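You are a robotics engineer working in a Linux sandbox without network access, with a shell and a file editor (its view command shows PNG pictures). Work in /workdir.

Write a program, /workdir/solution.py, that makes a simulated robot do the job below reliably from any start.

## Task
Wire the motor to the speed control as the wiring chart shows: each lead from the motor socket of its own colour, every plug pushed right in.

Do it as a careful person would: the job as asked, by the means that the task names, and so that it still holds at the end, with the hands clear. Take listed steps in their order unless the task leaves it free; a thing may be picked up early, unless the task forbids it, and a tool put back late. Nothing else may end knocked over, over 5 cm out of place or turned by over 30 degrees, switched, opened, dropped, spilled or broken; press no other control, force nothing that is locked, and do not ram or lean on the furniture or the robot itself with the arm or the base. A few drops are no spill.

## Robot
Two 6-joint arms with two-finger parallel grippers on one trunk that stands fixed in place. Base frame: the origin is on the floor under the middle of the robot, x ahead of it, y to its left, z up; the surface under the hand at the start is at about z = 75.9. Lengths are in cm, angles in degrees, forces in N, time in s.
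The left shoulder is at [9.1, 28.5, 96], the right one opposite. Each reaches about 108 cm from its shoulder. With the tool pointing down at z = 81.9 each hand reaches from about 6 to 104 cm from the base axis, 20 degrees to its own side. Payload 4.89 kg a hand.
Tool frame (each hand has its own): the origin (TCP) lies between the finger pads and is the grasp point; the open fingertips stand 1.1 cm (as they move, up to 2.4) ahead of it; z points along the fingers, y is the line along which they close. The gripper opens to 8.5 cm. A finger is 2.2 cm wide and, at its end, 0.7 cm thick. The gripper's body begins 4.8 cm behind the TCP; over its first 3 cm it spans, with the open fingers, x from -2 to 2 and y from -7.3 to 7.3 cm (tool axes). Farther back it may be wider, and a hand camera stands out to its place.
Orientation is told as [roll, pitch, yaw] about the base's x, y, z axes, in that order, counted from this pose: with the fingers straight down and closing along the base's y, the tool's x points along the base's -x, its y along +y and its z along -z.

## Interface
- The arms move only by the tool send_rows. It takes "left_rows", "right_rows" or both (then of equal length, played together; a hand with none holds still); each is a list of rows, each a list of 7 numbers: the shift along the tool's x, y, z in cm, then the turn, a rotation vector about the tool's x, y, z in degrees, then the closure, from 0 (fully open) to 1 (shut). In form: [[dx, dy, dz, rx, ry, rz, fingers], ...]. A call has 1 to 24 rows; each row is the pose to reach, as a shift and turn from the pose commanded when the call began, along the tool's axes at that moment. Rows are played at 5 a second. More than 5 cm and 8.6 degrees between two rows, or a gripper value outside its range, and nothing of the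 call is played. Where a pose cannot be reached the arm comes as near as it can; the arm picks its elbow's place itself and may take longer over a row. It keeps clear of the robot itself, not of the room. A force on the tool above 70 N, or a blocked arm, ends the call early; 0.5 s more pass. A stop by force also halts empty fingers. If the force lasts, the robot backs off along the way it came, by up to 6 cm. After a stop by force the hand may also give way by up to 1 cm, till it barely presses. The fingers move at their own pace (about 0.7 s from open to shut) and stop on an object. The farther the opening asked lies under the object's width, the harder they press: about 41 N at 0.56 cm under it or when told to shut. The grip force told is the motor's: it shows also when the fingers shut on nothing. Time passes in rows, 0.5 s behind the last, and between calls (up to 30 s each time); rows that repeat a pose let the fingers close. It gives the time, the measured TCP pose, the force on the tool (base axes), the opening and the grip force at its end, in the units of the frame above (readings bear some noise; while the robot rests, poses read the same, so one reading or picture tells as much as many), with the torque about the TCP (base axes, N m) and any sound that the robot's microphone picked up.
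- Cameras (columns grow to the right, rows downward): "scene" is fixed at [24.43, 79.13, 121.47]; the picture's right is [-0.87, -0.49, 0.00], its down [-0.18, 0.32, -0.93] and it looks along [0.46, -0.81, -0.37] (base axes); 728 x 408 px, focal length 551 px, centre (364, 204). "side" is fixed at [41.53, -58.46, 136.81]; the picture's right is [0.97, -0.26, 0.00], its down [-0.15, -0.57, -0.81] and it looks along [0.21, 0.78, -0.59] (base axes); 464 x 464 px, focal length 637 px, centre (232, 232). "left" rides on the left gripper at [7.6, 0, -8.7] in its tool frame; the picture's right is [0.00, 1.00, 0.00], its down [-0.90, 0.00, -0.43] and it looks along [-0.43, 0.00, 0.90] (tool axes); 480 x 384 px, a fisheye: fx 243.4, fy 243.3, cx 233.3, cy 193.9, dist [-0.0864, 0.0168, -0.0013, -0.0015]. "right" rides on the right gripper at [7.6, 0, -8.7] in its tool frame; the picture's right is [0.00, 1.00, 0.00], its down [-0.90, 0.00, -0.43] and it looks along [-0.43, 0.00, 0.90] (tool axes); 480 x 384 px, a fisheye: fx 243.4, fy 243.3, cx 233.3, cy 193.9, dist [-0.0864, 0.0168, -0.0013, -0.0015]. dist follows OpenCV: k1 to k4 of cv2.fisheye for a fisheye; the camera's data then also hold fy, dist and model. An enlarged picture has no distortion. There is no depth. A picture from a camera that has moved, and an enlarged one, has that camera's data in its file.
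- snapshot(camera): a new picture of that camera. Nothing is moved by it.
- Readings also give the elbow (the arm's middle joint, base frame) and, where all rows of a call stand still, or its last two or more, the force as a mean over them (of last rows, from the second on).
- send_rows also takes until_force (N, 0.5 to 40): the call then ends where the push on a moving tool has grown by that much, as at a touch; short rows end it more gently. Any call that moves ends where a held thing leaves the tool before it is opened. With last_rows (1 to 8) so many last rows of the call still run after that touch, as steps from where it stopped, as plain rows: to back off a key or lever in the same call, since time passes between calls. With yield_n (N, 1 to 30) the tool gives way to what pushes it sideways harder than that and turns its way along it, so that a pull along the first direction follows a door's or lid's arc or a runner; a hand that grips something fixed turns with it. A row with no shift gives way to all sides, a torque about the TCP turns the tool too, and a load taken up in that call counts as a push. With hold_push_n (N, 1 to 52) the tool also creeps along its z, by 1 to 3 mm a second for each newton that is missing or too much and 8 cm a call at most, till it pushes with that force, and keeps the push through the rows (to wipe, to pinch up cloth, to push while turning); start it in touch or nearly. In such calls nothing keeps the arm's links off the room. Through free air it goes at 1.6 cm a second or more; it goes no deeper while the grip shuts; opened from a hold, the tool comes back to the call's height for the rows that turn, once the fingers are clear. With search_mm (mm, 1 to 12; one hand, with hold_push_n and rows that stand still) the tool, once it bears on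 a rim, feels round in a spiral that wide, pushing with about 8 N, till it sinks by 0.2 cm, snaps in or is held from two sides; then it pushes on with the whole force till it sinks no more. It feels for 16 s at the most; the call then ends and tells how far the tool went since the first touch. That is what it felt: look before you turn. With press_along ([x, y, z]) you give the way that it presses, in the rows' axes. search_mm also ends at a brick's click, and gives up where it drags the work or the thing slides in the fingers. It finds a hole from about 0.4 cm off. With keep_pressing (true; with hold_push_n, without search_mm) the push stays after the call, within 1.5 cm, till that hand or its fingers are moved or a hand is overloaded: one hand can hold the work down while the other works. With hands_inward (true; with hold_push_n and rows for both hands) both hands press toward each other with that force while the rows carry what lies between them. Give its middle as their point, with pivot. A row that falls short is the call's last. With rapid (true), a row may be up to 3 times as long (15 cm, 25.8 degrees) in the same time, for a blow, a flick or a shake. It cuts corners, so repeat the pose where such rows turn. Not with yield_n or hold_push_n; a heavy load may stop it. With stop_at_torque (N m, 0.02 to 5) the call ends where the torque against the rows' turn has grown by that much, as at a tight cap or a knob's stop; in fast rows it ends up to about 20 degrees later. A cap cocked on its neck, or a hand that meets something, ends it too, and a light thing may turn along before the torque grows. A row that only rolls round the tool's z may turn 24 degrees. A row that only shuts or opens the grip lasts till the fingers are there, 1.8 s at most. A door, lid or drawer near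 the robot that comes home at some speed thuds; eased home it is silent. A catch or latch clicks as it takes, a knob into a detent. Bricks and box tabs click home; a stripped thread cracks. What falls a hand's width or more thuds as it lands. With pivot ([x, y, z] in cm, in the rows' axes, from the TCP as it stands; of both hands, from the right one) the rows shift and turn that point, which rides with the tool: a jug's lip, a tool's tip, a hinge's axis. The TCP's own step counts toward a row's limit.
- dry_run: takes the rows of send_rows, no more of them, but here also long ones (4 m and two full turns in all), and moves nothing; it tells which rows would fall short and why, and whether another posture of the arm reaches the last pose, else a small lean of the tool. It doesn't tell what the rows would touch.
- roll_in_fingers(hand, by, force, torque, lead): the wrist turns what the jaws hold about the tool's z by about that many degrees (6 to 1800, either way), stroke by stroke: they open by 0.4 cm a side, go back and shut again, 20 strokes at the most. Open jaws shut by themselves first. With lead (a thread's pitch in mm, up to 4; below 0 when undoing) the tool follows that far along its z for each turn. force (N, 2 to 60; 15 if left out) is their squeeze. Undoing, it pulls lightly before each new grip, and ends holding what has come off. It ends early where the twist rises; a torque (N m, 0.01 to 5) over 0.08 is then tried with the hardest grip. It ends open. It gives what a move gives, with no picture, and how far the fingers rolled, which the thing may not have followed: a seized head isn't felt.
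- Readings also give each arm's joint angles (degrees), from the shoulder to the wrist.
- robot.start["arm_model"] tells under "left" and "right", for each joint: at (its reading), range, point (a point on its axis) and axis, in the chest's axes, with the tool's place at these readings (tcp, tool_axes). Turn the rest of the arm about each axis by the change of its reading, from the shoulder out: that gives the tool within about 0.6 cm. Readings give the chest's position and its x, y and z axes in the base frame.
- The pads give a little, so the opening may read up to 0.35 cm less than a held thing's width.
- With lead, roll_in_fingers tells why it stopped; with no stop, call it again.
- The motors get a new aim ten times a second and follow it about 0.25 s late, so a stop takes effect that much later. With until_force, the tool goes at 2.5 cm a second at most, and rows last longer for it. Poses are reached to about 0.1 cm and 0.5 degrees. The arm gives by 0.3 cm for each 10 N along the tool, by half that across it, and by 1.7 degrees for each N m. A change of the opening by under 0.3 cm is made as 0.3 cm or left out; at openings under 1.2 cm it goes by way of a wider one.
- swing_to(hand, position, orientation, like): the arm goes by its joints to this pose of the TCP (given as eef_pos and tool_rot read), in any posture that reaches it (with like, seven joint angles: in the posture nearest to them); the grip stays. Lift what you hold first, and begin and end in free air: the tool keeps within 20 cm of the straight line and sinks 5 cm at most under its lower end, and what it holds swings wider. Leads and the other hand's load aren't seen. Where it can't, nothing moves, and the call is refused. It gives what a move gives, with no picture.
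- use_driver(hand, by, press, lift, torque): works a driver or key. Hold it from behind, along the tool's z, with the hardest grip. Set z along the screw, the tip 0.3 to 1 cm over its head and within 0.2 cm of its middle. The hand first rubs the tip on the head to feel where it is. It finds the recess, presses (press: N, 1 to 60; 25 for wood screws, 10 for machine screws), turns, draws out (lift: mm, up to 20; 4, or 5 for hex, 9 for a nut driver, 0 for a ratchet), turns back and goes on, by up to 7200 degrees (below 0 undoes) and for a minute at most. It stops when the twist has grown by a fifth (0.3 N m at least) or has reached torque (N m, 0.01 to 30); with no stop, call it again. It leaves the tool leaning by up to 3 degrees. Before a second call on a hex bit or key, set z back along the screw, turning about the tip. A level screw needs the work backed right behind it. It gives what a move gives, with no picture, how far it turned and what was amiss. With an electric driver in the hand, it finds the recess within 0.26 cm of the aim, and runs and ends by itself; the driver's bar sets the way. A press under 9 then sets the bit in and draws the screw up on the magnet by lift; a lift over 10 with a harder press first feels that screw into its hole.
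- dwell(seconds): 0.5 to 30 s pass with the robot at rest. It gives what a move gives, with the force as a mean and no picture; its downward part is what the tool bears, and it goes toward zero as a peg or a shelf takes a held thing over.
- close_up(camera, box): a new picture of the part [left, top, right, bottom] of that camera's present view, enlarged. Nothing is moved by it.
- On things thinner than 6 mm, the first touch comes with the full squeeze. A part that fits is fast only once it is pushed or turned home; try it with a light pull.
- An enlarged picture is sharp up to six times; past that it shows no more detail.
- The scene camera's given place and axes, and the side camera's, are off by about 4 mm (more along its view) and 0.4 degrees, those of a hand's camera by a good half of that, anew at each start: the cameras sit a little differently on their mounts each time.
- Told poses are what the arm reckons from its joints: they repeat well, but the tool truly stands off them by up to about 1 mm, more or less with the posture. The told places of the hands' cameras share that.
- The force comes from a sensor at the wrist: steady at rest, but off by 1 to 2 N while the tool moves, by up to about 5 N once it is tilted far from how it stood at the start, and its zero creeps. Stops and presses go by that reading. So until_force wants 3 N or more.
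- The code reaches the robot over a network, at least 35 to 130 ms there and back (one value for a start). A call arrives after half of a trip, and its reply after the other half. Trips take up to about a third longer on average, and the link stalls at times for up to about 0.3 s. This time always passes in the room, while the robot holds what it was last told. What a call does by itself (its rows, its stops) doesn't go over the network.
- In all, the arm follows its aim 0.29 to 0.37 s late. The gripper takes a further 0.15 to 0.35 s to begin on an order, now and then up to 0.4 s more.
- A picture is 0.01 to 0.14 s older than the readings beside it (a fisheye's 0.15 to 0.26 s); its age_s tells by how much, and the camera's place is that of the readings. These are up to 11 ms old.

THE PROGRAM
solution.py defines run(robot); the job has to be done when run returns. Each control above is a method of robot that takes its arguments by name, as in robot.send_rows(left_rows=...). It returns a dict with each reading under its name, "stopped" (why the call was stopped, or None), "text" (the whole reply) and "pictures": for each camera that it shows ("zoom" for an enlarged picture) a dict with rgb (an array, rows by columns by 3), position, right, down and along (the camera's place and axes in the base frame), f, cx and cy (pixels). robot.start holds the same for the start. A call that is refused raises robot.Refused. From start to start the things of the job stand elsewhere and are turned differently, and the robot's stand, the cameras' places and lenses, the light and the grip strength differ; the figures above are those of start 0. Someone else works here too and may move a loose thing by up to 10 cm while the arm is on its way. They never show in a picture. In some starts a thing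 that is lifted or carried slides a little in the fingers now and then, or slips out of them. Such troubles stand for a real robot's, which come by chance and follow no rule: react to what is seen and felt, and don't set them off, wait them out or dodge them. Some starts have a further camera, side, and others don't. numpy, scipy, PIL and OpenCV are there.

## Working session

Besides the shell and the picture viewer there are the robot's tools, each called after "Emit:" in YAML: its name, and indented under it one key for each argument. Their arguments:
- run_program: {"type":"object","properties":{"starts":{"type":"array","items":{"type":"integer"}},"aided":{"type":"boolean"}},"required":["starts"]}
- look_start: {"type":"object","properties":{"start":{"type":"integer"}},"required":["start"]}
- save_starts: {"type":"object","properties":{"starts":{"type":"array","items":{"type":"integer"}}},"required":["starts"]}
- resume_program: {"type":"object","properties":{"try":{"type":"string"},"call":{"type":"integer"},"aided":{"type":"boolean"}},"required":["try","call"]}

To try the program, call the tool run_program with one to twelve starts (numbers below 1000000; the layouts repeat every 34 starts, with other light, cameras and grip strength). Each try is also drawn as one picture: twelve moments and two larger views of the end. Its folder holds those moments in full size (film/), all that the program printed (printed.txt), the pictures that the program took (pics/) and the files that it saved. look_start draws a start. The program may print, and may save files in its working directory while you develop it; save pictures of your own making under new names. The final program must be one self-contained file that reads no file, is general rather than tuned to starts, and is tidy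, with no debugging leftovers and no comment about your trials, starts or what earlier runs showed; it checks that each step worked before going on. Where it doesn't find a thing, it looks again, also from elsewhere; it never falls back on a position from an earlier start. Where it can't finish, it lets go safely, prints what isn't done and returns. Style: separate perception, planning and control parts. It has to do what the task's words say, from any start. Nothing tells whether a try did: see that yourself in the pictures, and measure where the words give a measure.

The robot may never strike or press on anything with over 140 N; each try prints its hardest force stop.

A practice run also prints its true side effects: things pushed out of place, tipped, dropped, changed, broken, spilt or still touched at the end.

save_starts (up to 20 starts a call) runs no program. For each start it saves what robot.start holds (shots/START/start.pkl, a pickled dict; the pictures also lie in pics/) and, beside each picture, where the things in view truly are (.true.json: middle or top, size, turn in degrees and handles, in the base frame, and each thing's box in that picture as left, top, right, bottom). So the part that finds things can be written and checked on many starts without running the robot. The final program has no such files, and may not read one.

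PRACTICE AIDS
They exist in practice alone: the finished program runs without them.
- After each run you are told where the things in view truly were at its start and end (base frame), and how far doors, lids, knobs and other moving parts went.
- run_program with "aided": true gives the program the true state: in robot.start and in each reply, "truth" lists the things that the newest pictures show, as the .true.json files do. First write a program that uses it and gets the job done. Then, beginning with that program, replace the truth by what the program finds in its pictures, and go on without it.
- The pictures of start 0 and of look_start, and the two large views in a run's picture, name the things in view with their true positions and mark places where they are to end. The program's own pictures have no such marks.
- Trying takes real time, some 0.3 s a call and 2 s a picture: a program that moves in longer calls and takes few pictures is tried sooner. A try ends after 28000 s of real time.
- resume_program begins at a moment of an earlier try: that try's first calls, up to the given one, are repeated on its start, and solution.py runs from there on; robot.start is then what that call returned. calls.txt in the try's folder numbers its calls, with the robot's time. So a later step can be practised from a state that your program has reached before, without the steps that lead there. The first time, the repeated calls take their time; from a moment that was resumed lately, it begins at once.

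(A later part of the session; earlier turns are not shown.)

```bash
cd /workdir; sed -n 118,170p src/80_job.py; cat src/40_plugs.py
```

```text
                self.workers, key=lambda a: a.reach.margin(camera_at(self.bench.point(-19, y, 36), self.bench.yaw)))
            pose = overview_pose(arm.reach, self.bench, y)
            if pose is None:
                continue
            self.use(arm).open_to(FULL_OPENING)
            arm.travel(pose, settle=2)
            pictures = [arm.look(Block(self.bench, (-20, 1), (y + s - 15, y + s + 15), (0,)).corners) for s in strips]
            view = BenchView(pictures, self.bench, (-24, 4), (y + strips[0] - 20, y + strips[-1] + 20), 0.15, self.solids)
            self.view = self.view or view
            found = sorted(self.loose + view.plugs(set(wanted)), key=lambda plug: -plug.score)
            self.loose = [plug for i, plug in enumerate(found) if not any(map(plug.is_same, found[:i] + self.mirages))]
            log('plugs', self, self.loose)
            clear = [plug.colour for plug in self.loose if plug.score > 0.65]
            if all(clear.count(colour) >= wanted.count(colour) for colour in wanted):
                break

    def look_down(self, arm, frame, sideways=0.0):
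        """A picture of a place on the bench from above it or from a little to its side, or None."""
        pose = close_view_pose(arm.reach, frame.moved(0, sideways), 24, self.solids)
        if pose is None:
            return None
        arm.open_to(2.4)
        arm.travel(pose, settle=2)
        return arm.look(Block(frame, (-6.5, 6.5), (-6.5, 6.5), (0,)).corners)

    def look_closely(self, arm, plug, tries):
        """The plug as seen from straight above, or None if it is not there, and that view.

        With each try a less clear sight of it will do.
        """
        picture = self.look_down(arm, plug.frame)
        if picture is None:
            return None, None
        view = BenchView([picture], plug.frame, (-7, 7), (-7, 7), 0.08, self.solids)
        found = view.plugs(COLOURS, least=0.4)
        log('close', self, found)
        again = next(filter(plug.is_same, found), None)
        self.loose = [other for other in found if other.score > 0.6 and other is not again]
        if again is not None:
            again.frame, clarity = fit_outline(picture, again.frame)
            log('outline', [again], clarity)
            if again.score + clarity > 1.65 - 0.15 * tries:
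                if tries or clarity < 1.6:
                    aside = self.look_down(arm, again.frame, (7, -7)[tries % 2])
                    again.frame = again.frame if aside is None else tilted(again.frame, picture, aside)
                return again, view
        self.mirages.append(plug)
        return None, view

    def pick_up(self, arm, plug, grasp):
        """Closes the fingers on a lying plug; gives its frame in the hand, or None."""
        above, landing, place = grasp.way_in
        arm.open_to(grasp.opening)
# Rectangles round a plug as (weight, range along it, range to either side of it).
BODY_SHAPE = ((0.7, (-1.45, 1.45), (0.25, 0.62)), (0.1, (-1.45, 1.45), (-1, 0.25)), (0.3, (-3.2, -1.6), (-1, 0.2)),
              (-0.5, (-1.5, 1.5), (0.8, 1.3)), (-0.3, (1.7, 2.8), (0.2, 0.7)), (-0.2, (3.1, 4.2), (-1, 0.3)),
              (-0.2, (-2.8, -1.7), (0.5, 0.9)))
PIN_SHAPE = ((1.0, (1.9, 2.8), (-1, 0.2)), (-0.5, (1.9, 2.8), (0.4, 0.8)), (-0.5, (3.3, 4.2), (-1, 0.25)))
CORD_SHAPE = ((1.0, (-1.3, 1.3), (-1, 0.2)), (-1.0, (-1.3, 1.3), (0.6, 1.0)))


@dataclass
class Plug:
    """A plug's frame lies in the middle of its body, with x along the pin."""
    colour: str
    frame: Frame
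    score: float

    def is_same(self, other):
        return self.colour == other.colour and np.linalg.norm(self.frame.origin - other.frame.origin) < 2.5


def match(image, shape, step, yaw=0.0):
    """For each place: the weighted sum of the image's means over a shape's rectangles."""
    half = int(np.abs([(*along, across[1]) for _, along, across in shape]).max() / step) + 3
    x, y = np.mgrid[-half:half + 1, -half:half + 1] * step
    cos, sin = np.cos(np.radians(yaw)), np.sin(np.radians(yaw))
    along, across = cos * x + sin * y, np.abs(cos * y - sin * x)
    kernel = np.zeros(x.shape, np.float32)
    for weight, (back, front), (near, far) in shape:
        part = (ramp(np.minimum(along - back, front - along), -step, step)
                * ramp(np.minimum(across - near, far - across), -step, step))
        kernel += weight * part / part.sum()
    return cv2.filter2D(image, -1, kernel)


def local_mean(image, weight, radius):
    size = (2 * radius + 1,) * 2
    weight = weight.astype(np.float32)
    return cv2.blur(image * weight, size) / (cv2.blur(weight, size) + 1e-4)


def opened(image, width, step):
    """The image without the bright parts that are narrower than `width`."""
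    size = 2 * round(width / step / 2) + 1
    return cv2.morphologyEx(image.astype(np.float32), cv2.MORPH_OPEN,
                            cv2.getStructuringElement(cv2.MORPH_ELLIPSE, (size, size)))


def lead_maps(flat, seen, step):
    """For each lead colour, how much each cell of a flattened view of the bench looks like it."""
    bench = np.percentile(flat[seen], 70, axis=0) if seen.any() else np.full(3, 200.0)
    relative = cv2.GaussianBlur((flat / np.maximum(bench, 1.0)).astype(np.float32), (0, 0), 0.05 / step)
    maps = hues(np.minimum(relative, 1.3))
    coloured = np.minimum(sum(maps.values()), 1)
    dark = 1 - ramp(relative.max(-1), 0.44, 0.58)
    maps["black"] = (dark - opened(dark, 3.0, step)) * (1 - ramp(np.ptp(relative, axis=-1), 0.08, 0.13))
    # White is brighter and bluer than the bench is in full light, and stands out of its own shadow.
    pale = seen & (relative.min(-1) > 0.7) & (ndimage.maximum_filter(coloured, 2 * round(0.15 / step) + 1) < 0.2)
    shade = np.log(relative + 0.01) @ np.float32([-1, 0, 2])
    bare = pale
    for _ in range(3):
        lift = shade - local_mean(shade, bare, round(3.0 / step))
        bare = pale & (lift > -0.025) & (lift < 0.09)
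    lift += 0.1 * ramp(flat[..., 2], 235, 250)
    maps["white"] = pale * ramp(lift, 0.02, 0.09) * ramp(shade - opened(shade, 1.9, step), 0.03, 0.09)
    return {colour: (value * seen).astype(np.float32) for colour, value in maps.items()}


def pin_map(flat, step):
    """How much each cell looks like bare metal: a grey line that is darker than what lies beside it."""
    grey = cv2.GaussianBlur(np.log(flat.mean(-1) + 10), (0, 0), 0.07 / step)
    return ramp(-opened(-grey, 0.7, step) - grey, 0.05, 0.2) * (1 - np.minimum(sum(hues(flat).values()), 1))


class BenchView:
    """Pictures flattened onto a level frame's x and y, at the height of the plugs' middles."""

    def __init__(self, pictures, frame, xs, ys, step, solids=(), height=BODY_HALF_WIDTH):
        self.frame, self.step = Frame.level([*frame.origin[:2], BENCH_Z + height], frame.yaw), step
        self.corner = np.array([xs[0], ys[0]])
        points = self.frame.point(*np.meshgrid(np.arange(*xs, step), np.arange(*ys, step), indexing="ij"))
        self.flat, self.maps = np.zeros(points.shape, np.float32), {}
        offset = np.full(points.shape[:2], np.inf)
        for picture in pictures:
            flat, seen = picture.sample(points)
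            hidden = np.zeros(picture.rgb.shape[:2], np.uint8)
            for solid in solids:
                outline = np.clip(picture.project(solid.corners), -1e4, 1e4)
                cv2.fillConvexPoly(hidden, cv2.convexHull(np.round(outline).astype(np.int32)), 1)
            seen &= picture.sample(points, hidden)[0] == 0
            off_centre = np.abs(picture.project(points) / picture.rgb.shape[1::-1] - 0.5).max(-1)
            better = seen & (off_centre < offset)
            offset[better], self.flat[better] = off_centre[better], flat[better]
            for name, value in {**lead_maps(flat, seen, step), "pin": pin_map(flat, step)}.items():
                self.maps[name] = np.where(better, value, self.maps.get(name, 0)).astype(np.float32)
        self.seen = np.isfinite(offset)

    def plugs(self, colours, least=0.5):
        """The plugs of these colours that show, the clearest first."""
        yaws, found = np.arange(0, 360, 10), []
        pins = np.clip([match(self.maps["pin"], PIN_SHAPE, self.step, yaw) for yaw in yaws], 0, 0.5)
        for colour in colours:
            bulk = 0.5 * (self.maps[colour] + opened(self.maps[colour], 0.7, self.step))
            scores = np.array([match(bulk, BODY_SHAPE, self.step, yaw) for yaw in yaws]) * (0.75 + 0.7 * pins)
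            best = scores.max(0) * self.seen
            while best.max() > least:
                i, j = np.unravel_index(best.argmax(), best.shape)
                k = scores[:, i, j].argmax()
                yaw = yaws[k] + 10 * (peak(np.roll(scores[:, i, j], 1 - k)[:3])[0][0] - 1)
                origin = self.frame.point(*(self.corner + self.step * np.array([i, j])))
                found.append(Plug(colour, Frame.level(origin, self.frame.yaw + yaw), float(best[i, j])))
                tail = np.round([j, i] - 2.0 * turn("z", yaw)[1::-1, 0] / self.step).astype(int)
                cv2.line(best, (int(j), int(i)), tail.tolist(), 0, round(4.4 / self.step))
        return sorted(found, key=lambda plug: -plug.score)

    def cord_across(self, colour, x):
        """A frame on the cord of this colour where it runs across the line at `x`, or None."""
        yaws, row = np.arange(-60, 61, 10), round((x - self.corner[0]) / self.step)
        scores = np.array([match(self.maps[colour], CORD_SHAPE, self.step, yaw)[row] for yaw in yaws])
        (k, j), clarity = peak(scores)
        origin = self.frame.point(x, self.corner[1] + j * self.step, CORD_RADIUS - BODY_HALF_WIDTH)
        return Frame.level(origin, self.frame.yaw + yaws[0] + 10 * k) if clarity > 0.25 else None

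    def strength(self, colours, points):
        """How much of these colours shows at a 2D array of points; 0 outside the view."""
        at = ((self.frame.inner(points)[..., :2] - self.corner) / self.step).astype(np.float32)
        image = np.minimum(sum(self.maps[colour] for colour in colours), 1)
        return cv2.remap(image, at[..., 1], at[..., 0], cv2.INTER_LINEAR)


def find_hole(picture, socket):
    """Where a socket's hole appears on the face, as a point, and how clearly."""
    step = 0.025
    y, z = np.meshgrid(np.arange(-80, 81) * step, np.arange(-80, 81) * step)
    edges = edge_field(picture.sample(socket.point(0, y, z))[0], step)
    response = ring_response(edges, DISC_RADIUS, 0.07, step, 2) + ring_response(edges, HOLE_RADIUS, 0.03, step, 1)
    (i, j), clarity = peak(response[56:105, 56:105])
    return socket.point(0, (j - 24) * step, (i - 24) * step), clarity


def edge_maps(flat, step):
    """How clearly edges run across and along a flattened picture's first axis, from 0 to 1."""
    smooth = cv2.GaussianBlur(np.log(flat + 30), (0, 0), 1.0)
    return (g / (g + 1.5) for g in np.linalg.norm(np.gradient(smooth, step, axis=(0, 1)), axis=-1))


# A lying plug's outline from above, as shapes for crosswise and for lengthwise edges.
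OUTLINE_ENDS = ((0.4, (1.47, 1.53), (0.15, 0.55)), (0.3, (-1.53, -1.47), (-1, 0.55)), (0.2, (2.8, 2.9), (-1, 0.1)),
                (0.15, (-2.53, -2.47), (-1, 0.28)), (-0.5, (-1.2, 1.2), (-1, 0.45)))
OUTLINE_SIDES = ((1.0, (-1.4, 1.4), (0.61, 0.68)), (-0.4, (-1.2, 1.2), (-1, 0.35)), (0.6, (1.65, 2.75), (-1, 0.16)),
                 (-0.4, (1.7, 2.5), (0.32, 0.6)), (-0.3, (3.1, 3.9), (-1, 0.25)), (0.25, (-2.0, -1.6), (0.36, 0.44)),
                 (0.2, (-2.45, -2.0), (0.29, 0.37)), (-0.4, (-2.3, -1.65), (-1, 0.14)),
                 (0.15, (-3.6, -2.6), (0.16, 0.24)))


def fit_outline(picture, rough):
    """A lying plug's exact frame, whichever way round its rough one is, and how clearly its outline shows."""
    step, fits = 0.04, []
    x, y = np.meshgrid(np.arange(-130, 131) * step, np.arange(-35, 36) * step, indexing="ij")
    for first in (rough.yaw - 12, rough.yaw + 168):
        scores = []
        for yaw in first + 3 * np.arange(9):
            crosswise, lengthwise = edge_maps(picture.sample(Frame.level(rough.origin, yaw).point(x, y))[0], step)
            scores.append(match(crosswise, OUTLINE_ENDS, step) + match(lengthwise, OUTLINE_SIDES, step))
        (k, i, j), clarity = peak(np.array(scores)[:, 100:161, 23:48])
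        fits.append((Frame.level(rough.origin, first + 3 * k).moved((i - 30) * step, (j - 12) * step), clarity))
    return max(fits, key=lambda fit: fit[1])


def tilted(plug, top_view, side_view):
    """A lying plug's frame with the tilt that shows between two pictures, if its cord holds one end up."""
    aside, clarity = fit_outline(side_view, plug)
    planes = [np.cross(picture.frame.origin - frame.origin, frame.axes[:, 0])
              for picture, frame in ((top_view, plug), (side_view, aside))]
    axis = np.cross(*(normal / np.linalg.norm(normal) for normal in planes)) @ plug.axes
    pitch = np.degrees(np.arctan2(-axis[2] * np.sign(axis[0]), abs(axis[0])))
    log('tilt', pitch, clarity, axis[0])
    if clarity < 1.0 or abs(axis[0]) < 0.12 or not 8 < abs(pitch) < 40:
        return plug
    return Frame(plug.origin + UP * BODY_HALF_LENGTH * np.sin(np.radians(abs(pitch))), plug.axes @ turn("y", pitch))


def seat_gap(picture, seat):
    """How far a plug stands out from its seat, as seen from above, and how clearly a plug shows there."""
    step = 0.025
    x, y = np.meshgrid(np.arange(-200, 101) * step, np.arange(-50, 51) * step, indexing="ij")
    crosswise, lengthwise = edge_maps(picture.sample(seat.point(x, y, 0.45))[0], step)
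    crosswise, lengthwise = ndimage.maximum_filter1d(crosswise, 3, 0), ndimage.maximum_filter1d(lengthwise, 9, 1)
    ends = [(0.6, (-1.52, -1.48), (0.3, 0.55)), (0.4, (1.48, 1.52), (-1, 0.5)), (-0.5, (-1.2, 1.2), (-1, 0.3))]
    sides = [(0.8, (-1.35, 0.6), (0.62, 0.68)), (-0.5, (-2.8, -1.8), (0.62, 0.68))]
    (row, _), clarity = peak((match(crosswise, ends, step) + match(lengthwise, sides, step))[140:215, 44:57])
    return (60 - row) * step, clarity


# The edges of a held plug that its own camera sees: the pin's tip, the top of the body's front and the
# bottom of its rear. Each has the middle and the radius of its rounding, and shapes for crosswise and
# lengthwise edges.
HELD_EDGES = (
    ((2.80, 0.0, 0.12), [(1, (-0.01, 0.01), (-1, 0.06))],
     [(0.8, (-0.55, -0.2), (0.14, 0.17)), (-0.8, (0.1, 0.45), (0.14, 0.17))]),
    ((1.32, 0.47, 0.18), [(1, (-0.01, 0.01), (-1, 0.5))],
     [(0.4, (0.1, 0.45), (0.14, 0.17)), (-0.4, (-0.45, -0.1), (0.14, 0.17))]),
    ((-1.28, -0.44, -0.18), [(1, (-0.01, 0.01), (0.42, 0.5))],
     [(0.3, (0.15, 0.35), (0.58, 0.64)), (-0.3, (-0.35, -0.1), (0.58, 0.64))]))


def fit_held(picture, expected, trust):
    """How far a held plug is off its expected frame (x, y, z, pitch), and how clearly its edges show.

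    The edges tell its height only roughly; `trust` (0 to 1) is how much the expected frame counts against them.
    """
    step, first = 0.02, -4.8
    x, y = np.meshgrid(np.arange(first, 5.5, step), np.arange(-45, 46) * step, indexing="ij")
    crosswise, lengthwise = edge_maps(picture.sample(expected.point(x, y))[0], step)
    scores = [(match(crosswise, ends, step) + match(lengthwise, sides, step))[:, 33:58]
              for _, ends, sides in HELD_EDGES]
    camera = expected.inner(picture.frame.origin)

    def rows(along, height, pitch):
        """Where the edges show if the plug has slid forward, has risen and tips down by so much."""
        cos, sin = np.cos(np.radians(pitch)), np.sin(np.radians(pitch))
        for (forward, up, radius), _, _ in HELD_EDGES:
            ahead = (along + forward) * cos + up * sin - camera[0]
            below = camera[2] - height + (along + forward) * sin - up * cos
            slope = np.tan(np.arctan2(ahead, below) + radius / np.hypot(ahead, below))
            yield (camera[0] + slope * camera[2] - first) / step

    spread = np.array([0.3, 0.08, 4.0])
    trials = np.meshgrid(np.linspace(-1.6, 1.6, 81), np.linspace(-0.6, 0.6, 21), np.linspace(-25, 25, 41))
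    trial_rows = [np.clip(np.round(r).astype(int), 5, len(x) - 6).ravel() for r in rows(*trials)]
    oddness = np.sqrt(sum((t.ravel() / s) ** 2 for t, s in zip(trials, spread)))
    total = sum(ndimage.maximum_filter1d(s, 3, axis=0)[r] for s, r in zip(scores, trial_rows))
    trial, column = np.unravel_index((total - 0.03 * oddness[:, None]).argmax(), total.shape)
    left = max(column - 2, 0)
    peaks = [peak(s[r[trial] - 4:r[trial] + 5, left:column + 3]) for s, r in zip(scores, trial_rows)]
    seen = np.array([r[trial] - 4 + place[0] for r, (place, _) in zip(trial_rows, peaks)])
    along, height, pitch = least_squares(
        lambda v: np.concatenate([np.arcsinh((list(rows(*v)) - seen) / [0.7, 0.7, 1.2]), trust * v / spread]),
        np.zeros(3)).x
    sideways = (left + peaks[0][0][1] - 12) * step
    shift = turn("y", pitch)[:, 0] * along + [0, sideways, height]
    return np.append(shift, pitch), min(clarity for _, clarity in peaks)


def held_colour(picture, plug):
    """The colour of a held plug with this frame; the dark fingers round it tell white from black."""
    top = plug.point(*np.meshgrid(np.linspace(-0.8, 0.8, 9), np.linspace(-0.3, 0.3, 5)), BODY_HALF_WIDTH)
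    rgb = np.median(picture.sample(top)[0], axis=(0, 1))
    colour, strength = max(hues(rgb).items(), key=lambda item: item[1])
    if strength > 0.5:
        return colour
    return "white" if rgb.mean() > 1.6 * np.percentile(picture.rgb, 25) else "black"
```

```bash
cd /workdir; cat src/50_reach.py src/60_plan.py src/70_arm.py
```

```text
# ======================================================================================
# Planning
# ======================================================================================
# A hand's frame lies at the TCP with x forward (away from the camera), y left and z up
# when the fingers point down, so it is level with a plug that it holds.

TOOL_IN_HAND = np.diag([-1.0, 1.0, -1.0])
CAMERA_BEHIND, CAMERA_ABOVE = 7.6, 8.7
FINGER_REACH, FINGER_HALF_WIDTH, FULL_OPENING = 2.4, 1.1, 8.53


class Reach:
    """Which hand poses an arm can take with its elbow up and its wrist clear of tall obstacles."""

    def __init__(self, model, chest):
        points, axes = np.array(model["point"]), np.array(model["axis"])
        self.shoulder = chest.outer(points[0])
        self.span = sum(np.linalg.norm(np.cross(points[i + 1] - points[i], axes[1]))
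                        for i in (2, 3))
        self.wrist_link = (points[6] - points[5]) @ axes[5]
        wrist = points[5] + self.wrist_link * axes[5]
        self.wrist_link = abs(self.wrist_link)
        self.hand_link = np.linalg.norm(wrist - model["tcp"])
        self.offset = (wrist - points[0]) @ axes[1]
        self.obstacles = []

    def _posture(self, hand):
        """The plane of the upper arm and forearm, and the wrist's joints from the forearm to the hand."""
        last = hand.point(0, 0, self.hand_link)
        radius = max(np.linalg.norm((last - self.shoulder)[:2]), abs(self.offset) + 1e-3)
        plane = Frame.level(self.shoulder, heading(last - self.shoulder) - np.degrees(np.arcsin(self.offset / radius)))
        link = np.cross(plane.axes[:, 1], hand.axes[:, 2])
        middle = last - self.wrist_link * link / np.linalg.norm(link)
        return plane, np.array([middle - self.offset * plane.axes[:, 1], middle, last])

    def margin(self, hand):
        """By how much the pose stays clear of the stretched and of the folded arm, and of the obstacles."""
        plane, wrist = self._posture(hand)
        out, _, up = plane.inner(wrist[0])
        return min(self.span - 0.8 - np.hypot(out, up), np.hypot(out, up) - 17.0, out - 2.0,
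                   *(obstacle.distance(wrist) - 6.5 for obstacle in self.obstacles))

    def twist(self, hand):
        """The angle of the last joint, which has about half a turn each way."""
        return wrap(hand.yaw - self._posture(hand)[0].yaw)

    def round_shoulder(self, start, goal, share):
        """A point of the line from start to goal, pushed outward where that line cuts close by the shoulder."""
        point = start + share * (goal - start)
        radius, *ends = (np.linalg.norm((p - self.shoulder)[:2]) for p in (point, start, goal))
        outward = (point - self.shoulder) * [1, 1, 0] / radius
        return point + outward * max(min(*ends, 33.0) - radius, 0.0)

    def allows(self, hand, spare=0.0):
        return self.margin(hand) > spare and abs(self.twist(hand)) < 170


def camera_at(point, yaw, lean=0.0):
    """The hand pose that puts its camera at a point, with the fingers leaning forward by `lean`."""
    return Frame(np.array(point), turn("z", yaw) @ turn("y", -lean)).moved(CAMERA_BEHIND, 0, -CAMERA_ABOVE)


def survey_poses(box):
    """Three views of a box's face from different sides; together they show the camera's offset."""
    return [camera_at(box.point(-15, 0, 23), box.yaw, 24),
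            camera_at(box.point(-14.5, 6, 24), box.yaw - 35), camera_at(box.point(-14.5, -6, 24), box.yaw + 35)]


def overview_pose(reach, bench, y, lean=0.0):
    """A pose for looking down on the leads from as near to `y` along the boxes as the arm gets."""
    for shift, back in sorted(itertools.product(range(-30, 31, 3), (-19, -14, -24)),
                              key=lambda option: abs(option[0]) + 0.5 * abs(option[1] + 19)):
        pose = camera_at(bench.point(back, y + shift, 36), bench.yaw, lean)
        if reach.allows(pose, 1.0):
            return pose
    return None


def close_view_pose(reach, frame, height, solids):
    """A pose with the camera as straight over a frame, and as well in line with it, as the arm gets."""
    options = itertools.product((0, 45, -45, 90, -90, 135, -135, 180), (0, 4, -4, 8, -8), (0, 4, -4, 8, -8))
    for yaw, x, y in sorted(options, key=lambda option: abs(option[0]) + 40 * np.hypot(*option[1:])):
        pose = camera_at([*frame.point(x, y)[:2], BENCH_Z + height], frame.yaw + yaw)
        if reach.allows(pose, 0.5) and clearance(pose, 2.4, solids) > 1.0:
            return pose
    return None


# The gripper's outline as (height over the fingertips, half its width, how far it stands out beyond a pad).
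GRIPPER_OUTLINE = np.array([(0, 1.1, 0.65), (0.6, 1.1, 0.7), (0.9, 1.1, 1.25), (3.6, 1.1, 1.3), (3.9, 1.55, 2.0),
                            (4.3, 1.55, 2.7), (5.2, 1.55, 3.3), (7.0, 1.55, 4.1), (7.3, 2.0, 4.3), (9.3, 2.0, 5.4),
                            (10.0, 3.8, 5.4), (27.0, 4.5, 4.0)])
OVER_CORDS = 0.47


@dataclass
class Socket:
    """Its frame lies in the mouth of the hole, with x into the box."""
    box: str
    colour: str
    frame: Frame
    filled: bool = False
    tries: int = 0

    @property
    def seat(self):
        """Where a plug is when it is pushed right in."""
        return self.frame.moved(-BODY_HALF_LENGTH)

    def depth_of(self, plug):
        """How far the pin of a plug with this frame is past the mouth."""
        return self.seat.inner(plug.origin)[0] + PIN_LENGTH


@dataclass
class Grasp:
    """The hand comes down `entry` cm before its place and slides back to it; `grip` is the plug in the hand."""
    hand: Frame
    grip: Frame
    opening: float
    cost: float
    entry: float = 0.0

    @property
    def way_in(self):
        landing = self.hand.moved(self.entry)
        return [landing.moved(0, 0, 7.3), landing, self.hand]


def booth(control):
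    """The tall test booth that stands behind the speed control and to its left."""
    return Block(control, (8.5, 40), (11, 70), (0, 70))


def fixtures(boxes):
    """The boxes, and beside them the motor with its shaft and the test booth."""
    motor = boxes["motor"]
    return [*(Block(box, (0, BOX_DEPTH), (-BOX_HALF_WIDTH, BOX_HALF_WIDTH), (0, BOX_HEIGHT)) for box in boxes.values()),
            Block(motor, (0.6, 10), (-20.6, -11.4), (0, 9.5)), Block(motor, (-1.8, 1), (-16.7, -15.4), (4.4, 5.6)),
            booth(boxes["control"])]


def rod(frame, back, front, radius):
    return Block(frame, (back, front), (-radius, radius), (-radius, radius))


def plug_solid(frame):
    """A plug's body with its sleeve."""
    return rod(frame, -BODY_HALF_LENGTH - SLEEVE_LENGTH, BODY_HALF_LENGTH, BODY_HALF_WIDTH)


def snags(loose, sockets):
    """Thin things that a finger had better not come down on: pins, and the stiff start of cords that are plugged in."""
    return ([rod(plug.frame, 0, BODY_HALF_LENGTH + PIN_LENGTH, CORD_RADIUS) for plug in loose]
            + [rod(socket.seat, -5.5, 0, 2 * CORD_RADIUS) for socket in sockets if socket.filled])


def gripper_points(opening):
    """Points all over the outside of the gripper and its camera, in the hand's frame."""
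    height = np.concatenate([np.arange(0, 10, 0.35), np.arange(10, 27, 1.5)])[:, None, None]
    width, out = (np.interp(height, GRIPPER_OUTLINE[:, 0], GRIPPER_OUTLINE[:, k]) for k in (1, 2))
    across = np.array([-1, -0.5, -1e-3, 1e-3, 0.5, 1])
    points = np.stack(np.broadcast_arrays(np.linspace(-1, 1, 5)[:, None] * width,
                                          across * out + np.sign(across) * opening / 2, height - FINGER_REACH), -1)
    camera = list(itertools.product((-10.5, -7.5, -4.5), (-2.5, 0, 2.5), (CAMERA_ABOVE - 1.5,)))
    return np.vstack([points.reshape(-1, 3), camera])


def clearance(hand, opening, solids):
    points = hand.outer(gripper_points(opening))
    return min((solid.distance(points) for solid in solids), default=np.inf)


def holding_pose(plug, grip):
    """The hand pose that puts a plug in this place, if it is held as `grip` in the hand's frame."""
    return plug.holding(grip.inverse())


def grip_of(about=0.0, lean=0.0, offset=-0.25, depth=BODY_HALF_WIDTH - OVER_CORDS):
    """A plug in the frame of a hand that is turned about it and leans forward.

    The fingertips are `offset` before the plug's middle and `depth` under it.
    """
    return Frame(np.array([-offset, 0, depth - FINGER_REACH]), turn("y", lean) @ turn("z", -about))


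def side_grasps(plug, least_lean, view):
    """Ways to take a lying plug by its sides; a hand that rolls or leans gets nearer to a box."""
    approaches = [(lean, 0) for lean in (0, 6, 12, 24)]
    if abs(plug.frame.axes[2, 0]) < 0.01:
        approaches += [(0, entry) for entry in (2.0, 3.5, -2.5)]
    for about, roll, offset, opening, (lean, entry) in itertools.product(
            (0, 180), (0, 7, -7, 14, -14, 20, -20), (-0.25, 0.1, -0.7), (2.4, 1.9), approaches):
        corner = [opening / 2 + 0.62, FINGER_HALF_WIDTH - offset] @ np.sin(np.radians([abs(roll), lean]))
        if corner > 0.75:
            continue
        grip = grip_of(about, lean, offset, min(BODY_HALF_WIDTH - OVER_CORDS, 0.55 - corner))
        hand = holding_pose(Frame(plug.frame.origin, plug.frame.axes @ turn("x", roll)), grip)
        cost = (about / 20 + (roll / 10) ** 2 + (lean / 11) ** 2 + 4 * (lean < least_lean)
                + abs(offset + 0.25) + (2.4 - opening) + cords_in_the_way(plug, hand.moved(entry), opening, view))
        if entry:
            cost += 1.2 + 0.1 * abs(entry) + 0.5 * (entry < 0)
        yield Grasp(hand, grip, opening, cost, entry)


def end_grasps(plug):
    """Ways to pinch the two ends of a plug's body, over its pin and sleeve: good enough to shift it."""
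    for about, askew, lean, offset in itertools.product((90, -90), (0, 5, -5, 11, -11), (0, 7, 14, 21, 28),
                                                        (0, -0.3, -0.55, -0.8, -1.05)):
        if (FINGER_HALF_WIDTH - offset) * np.sin(np.radians(lean)) < 0.75:
            grip = grip_of(about, lean, offset, -0.12)
            hand = holding_pose(Frame(plug.frame.origin, plug.frame.axes @ turn("z", askew)), grip)
            yield Grasp(hand, grip, 3.8, 7 + (askew / 4.5) ** 2 + (lean / 20) ** 2 + 2 * offset ** 2)


def plan_grasp(plug, reach, solids, thin, view, least_lean, tries):
    """The best way to take a lying plug, or None; after several tries other ways get their turn."""
    chance, scatter = np.random.default_rng(tries), np.clip(1.5 * (tries - 1), 0, 6)
    options, best = [*end_grasps(plug), *side_grasps(plug, least_lean, view)], None
    for grasp in options:
        grasp.cost += chance.uniform(0, scatter) + 20 * (tries % 5 == 4 and grasp.grip.axes[0, 0] > 0.5)
    for grasp in sorted(options, key=lambda grasp: grasp.cost):
        if best is not None and grasp.cost >= best.cost:
            break
        if all(reach.allows(pose) and clearance(pose, grasp.opening, solids) > 0.12 for pose in grasp.way_in[::-1]):
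            grasp.cost += 4 * any(clearance(pose, grasp.opening, thin) < 0.1 for pose in grasp.way_in[1:])
            best = grasp if best is None or grasp.cost < best.cost else best
    return best


def cords_in_the_way(plug, hand, opening, view):
    """A cost for other leads' cords that lie between the pads or under the fingertips."""
    others = [colour for colour in COLOURS if colour != plug.colour]
    along = np.linspace(-1.3, 1.3, 14)[:, None]
    over = view.strength(others, hand.point(along, np.linspace(-0.5, 0.5, 6), -FINGER_REACH))
    beside = np.linspace(0.9, opening / 2 + 0.7, 6)
    under = view.strength(others, hand.point(along, np.concatenate([beside, -beside]), -FINGER_REACH))
    return 20 * float(over.mean()) + float(under.mean())


def lean_to_reach(reach, socket):
    """How far the hand has to lean forward to get a plug to this socket; None if it is too far off."""
    for lean, spare in ((0, 0.8), (6, 0.8), (12, 0.0)):
        if all(reach.allows(holding_pose(socket.seat.moved(0, 0, z), grip_of(lean=lean)), spare) for z in (0, 1)):
            return lean
    return None


def can_insert(reach, socket, grip, solids):
    """Whether a plug that sits in the hand like this can be pushed home."""
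    hand = holding_pose(socket.seat, grip)
    tips = grip.inner([0, 0, -FINGER_REACH])
    return (grip.axes[0, 0] > 0.92 and socket.frame.axes[:, 0] @ hand.axes[:, 2] < 0.11
            and tips[0] > -1.7 and tips[2] < 0.3 and reach.allows(hand) and clearance(hand, 1.3, solids) > 0.05)


def pair_up(plugs, sockets):
    """Gives each loose plug an empty socket of its colour, so that the two ends of a lead do not cross."""
    pairs = []
    for colour in COLOURS:
        empty = [s for s in sockets if s.colour == colour and not s.filled]
        loose = [p for p in plugs if p.colour == colour][:len(empty)]
        if loose:
            apart = [[np.sum((p.frame.origin - s.frame.origin) ** 2) for s in empty] for p in loose]
            pairs += [(loose[i], empty[j]) for i, j in zip(*linear_sum_assignment(apart))]
    return pairs


def partner_of(socket, sockets):
    """The socket for the other end of the same lead."""
    return next(s for s in sockets if s.colour == socket.colour and s is not socket)


def overshadow(socket, place, sockets):
    """How much a filled socket and the cord that arches out of it keep the hand from a place on the bench."""
    sideways = socket.frame.inner(partner_of(socket, sockets).frame.origin)[1]
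    share = np.linspace(0, 1, 15)
    arch = socket.frame.point(-4 - 10 * np.sin(share * np.pi / 2), sideways / 2 * share ** 2.5)
    nearness = np.exp(-(np.linalg.norm((arch - place)[:, :2], axis=1) / 2.8) ** 2) * (1 - 0.6 * share)
    x, y, _ = socket.frame.inner(place)
    overhang = ramp(x, -8.0, -6.5) * (1 - ramp(abs(y), *((3.9, 5.0) if x > -4.0 else (2.3, 3.6))))
    return 3 * nearness.max() + 10 * overhang


def hindrance(socket, plug, sockets):
    """How much harder a plug is to take if this socket is filled first."""
    x, y, _ = socket.frame.inner(plug.frame.origin)
    # A plug may yet be swept toward the box when the other end of its lead is moved.
    adrift = socket.colour != plug.colour and not any(s.filled for s in sockets if s.colour == plug.colour)
    swept = adrift * ramp(x, -10.0, -6.0) * (1 - ramp(abs(y), 5.0, 9.0))
    # The other end of the socket's own lead is dragged along and swings out toward the bench's edge.
    drag = max(np.hypot(x, y) - CORD_LENGTH + 1, 0)
    brink = (socket.colour == plug.colour) * ramp(0.25 * drag - x, 13.0, 19.0)
    return float(overshadow(socket, plug.frame.origin, sockets) + 2 * swept + 4 * brink)


def next_pair(pairs, sockets):
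    """The plug and socket to begin with, so that what is plugged in hinders the rest least."""
    count, colours = len(pairs), [plug.colour for plug, _ in pairs]
    cost = np.array([[hindrance(socket, plug, sockets) for plug, _ in pairs] for _, socket in pairs])
    for i, j in itertools.product(range(count), repeat=2):
        # Other things being equal, the leads next to the boxes come first, and those that fail wait.
        (plug, socket), (later_plug, later_socket) = pairs[i], pairs[j]
        nearer = (later_plug.frame.origin - plug.frame.origin) @ socket.frame.axes[:, 0] > 0
        cost[i, j] += 0.1 * nearer + 2.0 * max(socket.tries - later_socket.tries - 3, 0)
    # A lead that is begun lies on top of the others, which may throw its loose end off the bench.
    risk = [0.4 + 1.5 * ramp(-socket.frame.inner(plug.frame.origin)[0], 9.0, 14.0) for plug, socket in pairs]
    best = {(): (0.0, None)}
    for size in range(1, count + 1):
        for group in itertools.combinations(range(count), size):
            left = [colours[k] for k in group]
            begun = [k for k in group if left.count(colours[k]) == 1 or pairs[k][1].tries]
            options = []
            for first in group:
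                rest = tuple(k for k in group if k != first)
                waiting = sum(risk[k] for k in begun if colours[k] != colours[first])
                options.append((cost[first, list(rest)].sum() + waiting + best[rest][0], first))
            best[group] = min(options)
    return pairs[best[tuple(range(count))][1]]


def free_spots(plug, bench, view, sockets):
    """Places to lay a plug down with its pin not toward the robot, the best first.

    A good place is clear of other leads, near, far from the bench's edge and does not push or pull the plug's cord.
    """
    yaw = bench.yaw + np.clip(wrap(plug.frame.yaw - bench.yaw), -90, 90)
    others = [colour for colour in COLOURS if colour != plug.colour]
    body, around = (np.meshgrid(np.linspace(-2.4, 2.8, 18), np.linspace(-half, half, 10)) for half in (0.9, 1.9))
    options = []
    for x, y in itertools.product(np.arange(-16, -5.9, 0.5), np.arange(-24, 25, 1.5)):
        spot = Frame.level(bench.point(x, bench.inner(plug.frame.origin)[1] + y, BODY_HALF_WIDTH), yaw)
        under, beside = (view.strength(others, spot.point(*part)).mean() for part in (body, around))
        way = np.linalg.norm(spot.origin - plug.frame.origin)
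        shade = sum(overshadow(socket, spot.origin, sockets) for socket in sockets if socket.filled)
        options.append((25 * under + 5 * beside + shade + 0.08 * way + 0.2 * abs(y) + 0.4 * max(-x - 11, 0), spot))
    return [spot for _, spot in sorted(options, key=lambda option: option[0])]


def haul_poses(cord, socket, partner):
    """Hand poses that pinch a cord at the bench's edge, lift its hanging end over the bench and lay that down.

    The plug comes to lie on the outer side of its lead's other socket, where no other cords are.
    """
    pinch = holding_pose(cord, grip_of(offset=0, depth=0.05))
    outward = np.sign(socket.frame.inner(partner.frame.origin)[1])
    high, low = (partner.frame.point(x, outward * y, z - SOCKET_HEIGHT) for x, y, z in ((-6, 9, 21), (-12, -7, 7)))
    return [pinch, pinch.moved(1, 0, 7), Frame(high, pinch.axes), Frame.level(low, socket.frame.yaw - 90 * outward)]


# ======================================================================================
# Control
# ======================================================================================

SAFE_Z, CARRY_Z = BENCH_Z + 13.0, BENCH_Z + 9.8
MAX_TRIES = 40
# A pin that has gone in this far is surely in the hole.
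PAST_RIM = 0.55
# Places (sideways, up) to try the pin at, and the steps (push, pitch) of rocking it in.
PROBES = ((0, 0.04), (0, 0.18), (0, -0.1), (0, 0.32), (0.15, 0.08), (-0.15, 0.08), (0, -0.25))
ROCKING = ((0.4, 0), (0.8, -1.2), (0.85, -2.5), (0.85, -3.8), (0.85, -2), (0.85, 0), (0.85, 2), (0.85, 3.8),
           (0.85, 2), (0.85, 0), (0.65, 0))


class Arm:
    """One arm with its gripper and camera."""

    def __init__(self, robot, side):
        self.robot, self.side, self.reading = robot, side, robot.start
        chest = Frame(np.array(robot.start["chest position"]), np.array(robot.start["chest axes"]).T)
        self.reach = Reach(robot.start["arm_model"][side], chest)
        self.lens = Picture(robot.start["pictures"][side])
        self.mount = self.pose.relative(self.lens.frame)
        self.mount_error = np.zeros(6)
        self.closure = 1 - min(self.opening / FULL_OPENING, 1.0)
        self.sightings, self.sounds = [], ""

    @property
    def pose(self):
        return Frame(np.array(self.reading[self.side + "_eef_pos"]),
                     turn("xyz", self.reading[self.side + "_tool_rot"]))

    @property
    def force(self):
        return np.array(self.reading[self.side + "_wrist_force"])

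    @property
    def opening(self):
        return self.reading[self.side + "_grip_width"]

    def hears(self, sound):
        """Whether this sound was heard since it was last asked for."""
        heard, self.sounds = sound in self.sounds, self.sounds.replace(sound, "")
        return heard

    def _listen(self, reply):
        self.sounds += "".join(line for line in reply["text"].splitlines() if line.startswith("heard"))
        return reply

    def _steps(self, start, goal, step):
        """Poses from start to goal; the wrist turns the way that its range allows."""
        yaw = wrap(goal.yaw - start.yaw)
        twist = self.reach.twist(goal) - self.reach.twist(start)
        yaw += 360 * round((twist - yaw) / 360)
        lean = turn("z", -start.yaw) @ start.axes
        change = Rotation.from_matrix(lean.T @ turn("z", -goal.yaw) @ goal.axes).as_rotvec()
        angle = abs(yaw) + np.degrees(np.linalg.norm(change))
        count = int(max(np.linalg.norm(goal.origin - start.origin) / step, angle / 7.5)) + 1
        return [Frame(self.reach.round_shoulder(start.origin, goal.origin, t),
                      turn("z", start.yaw + t * yaw) @ lean @ Rotation.from_rotvec(t * change).as_matrix())
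                for t in np.arange(1, count + 1) / count]

    def _path(self, goals, step):
        path = [self.pose]
        for goal in goals:
            path += self._steps(path[-1], goal, step)
        return path

    def _rows(self, start, poses):
        local = [start.relative(pose) for pose in poses]
        return {self.side + "_rows": [
            [*(TOOL_IN_HAND @ p.origin).tolist(),
             *(TOOL_IN_HAND @ Rotation.from_matrix(p.axes).as_rotvec(degrees=True)).tolist(),
             float(self.closure)] for p in local]}

    def move(self, *goals, step=3.5, settle=0, **options):
        """Goes through the poses, `step` cm a row; tells whether nothing stopped it."""
        path = self._path(goals, step)
        path += [path[-1]] * settle
        for first in range(0, len(path) - 1, 22):
            rows = self._rows(path[first], path[first + 1:first + 23])
            self.reading = self._listen(self.robot.send_rows(**rows, **options))
            if self.reading["stopped"]:
                return False
        return True

    def go(self, *goals, **options):
        """Like move, through free air; tells whether the hand got there."""
        return self.move(*goals, **options) and self.is_at(goals[-1])

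    def travel(self, goal, **options):
        """Goes to a pose by a way that keeps the fingers over everything on the bench."""
        ways = [pose.shifted(UP * (SAFE_Z - pose.origin[2])) for pose in (self.pose, goal) if pose.origin[2] < SAFE_Z - 0.5]
        return self.go(*ways, goal, **options)

    def park(self):
        rest = Frame.level([38, np.copysign(38, self.reach.shoulder[1]), BENCH_Z + 30], 0)
        if not self.is_at(rest):
            self.travel(rest)

    def is_at(self, goal):
        miss = self.pose.relative(goal)
        return np.linalg.norm(miss.origin) < 0.5 and Rotation.from_matrix(miss.axes).magnitude() < 0.04

    def open_to(self, opening):
        """Sets the opening that the fingers take with the next move."""
        self.closure = 1 - opening / FULL_OPENING

    def grip(self, opening):
        self.open_to(opening)
        self.move(self.pose, settle=2)

    def release(self, opening=None):
        """Opens the fingers a little and draws the hand back."""
        self.grip(opening or max(self.opening + 0.9 * (self.closure == 1), 2.2))
        self.go(self.pose.moved(0, 0, 7))

    @property
    def holds_plug(self):
        """Whether the shut fingers stand as far apart as a plug is wide or long."""
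        return self.closure == 1 and (abs(self.opening - 2 * BODY_HALF_WIDTH) < 0.2
                                      or abs(self.opening - 2 * BODY_HALF_LENGTH) < 0.35)

    def look(self, points):
        """An enlarged picture that shows these points, with the camera's corrected place."""
        local = self.pose.holding(self.mount).inner(np.reshape(points, (-1, 3)))
        slopes = np.clip(local[:, :2] / np.maximum(local[:, 2:], 1.0), -1.3, 1.3)
        low, high = slopes.min(0), slopes.max(0)
        corners = self.lens.pixels(np.array([[x, y, 1.0] for x in (low[0], high[0]) for y in (low[1], high[1])]))
        size = self.lens.rgb.shape[1::-1]
        top_left = np.clip(corners.min(0), 0, np.subtract(size, 40))
        bottom_right = np.clip(corners.max(0), top_left + 40, size)
        box = [int(round(v)) for v in (*top_left, *bottom_right)]
        picture = Picture(self._listen(self.robot.close_up(camera=self.side, box=box))["pictures"]["zoom"])
        picture.told = picture.frame
        picture.frame = remounted(picture.told, self.mount_error)
        return picture
```

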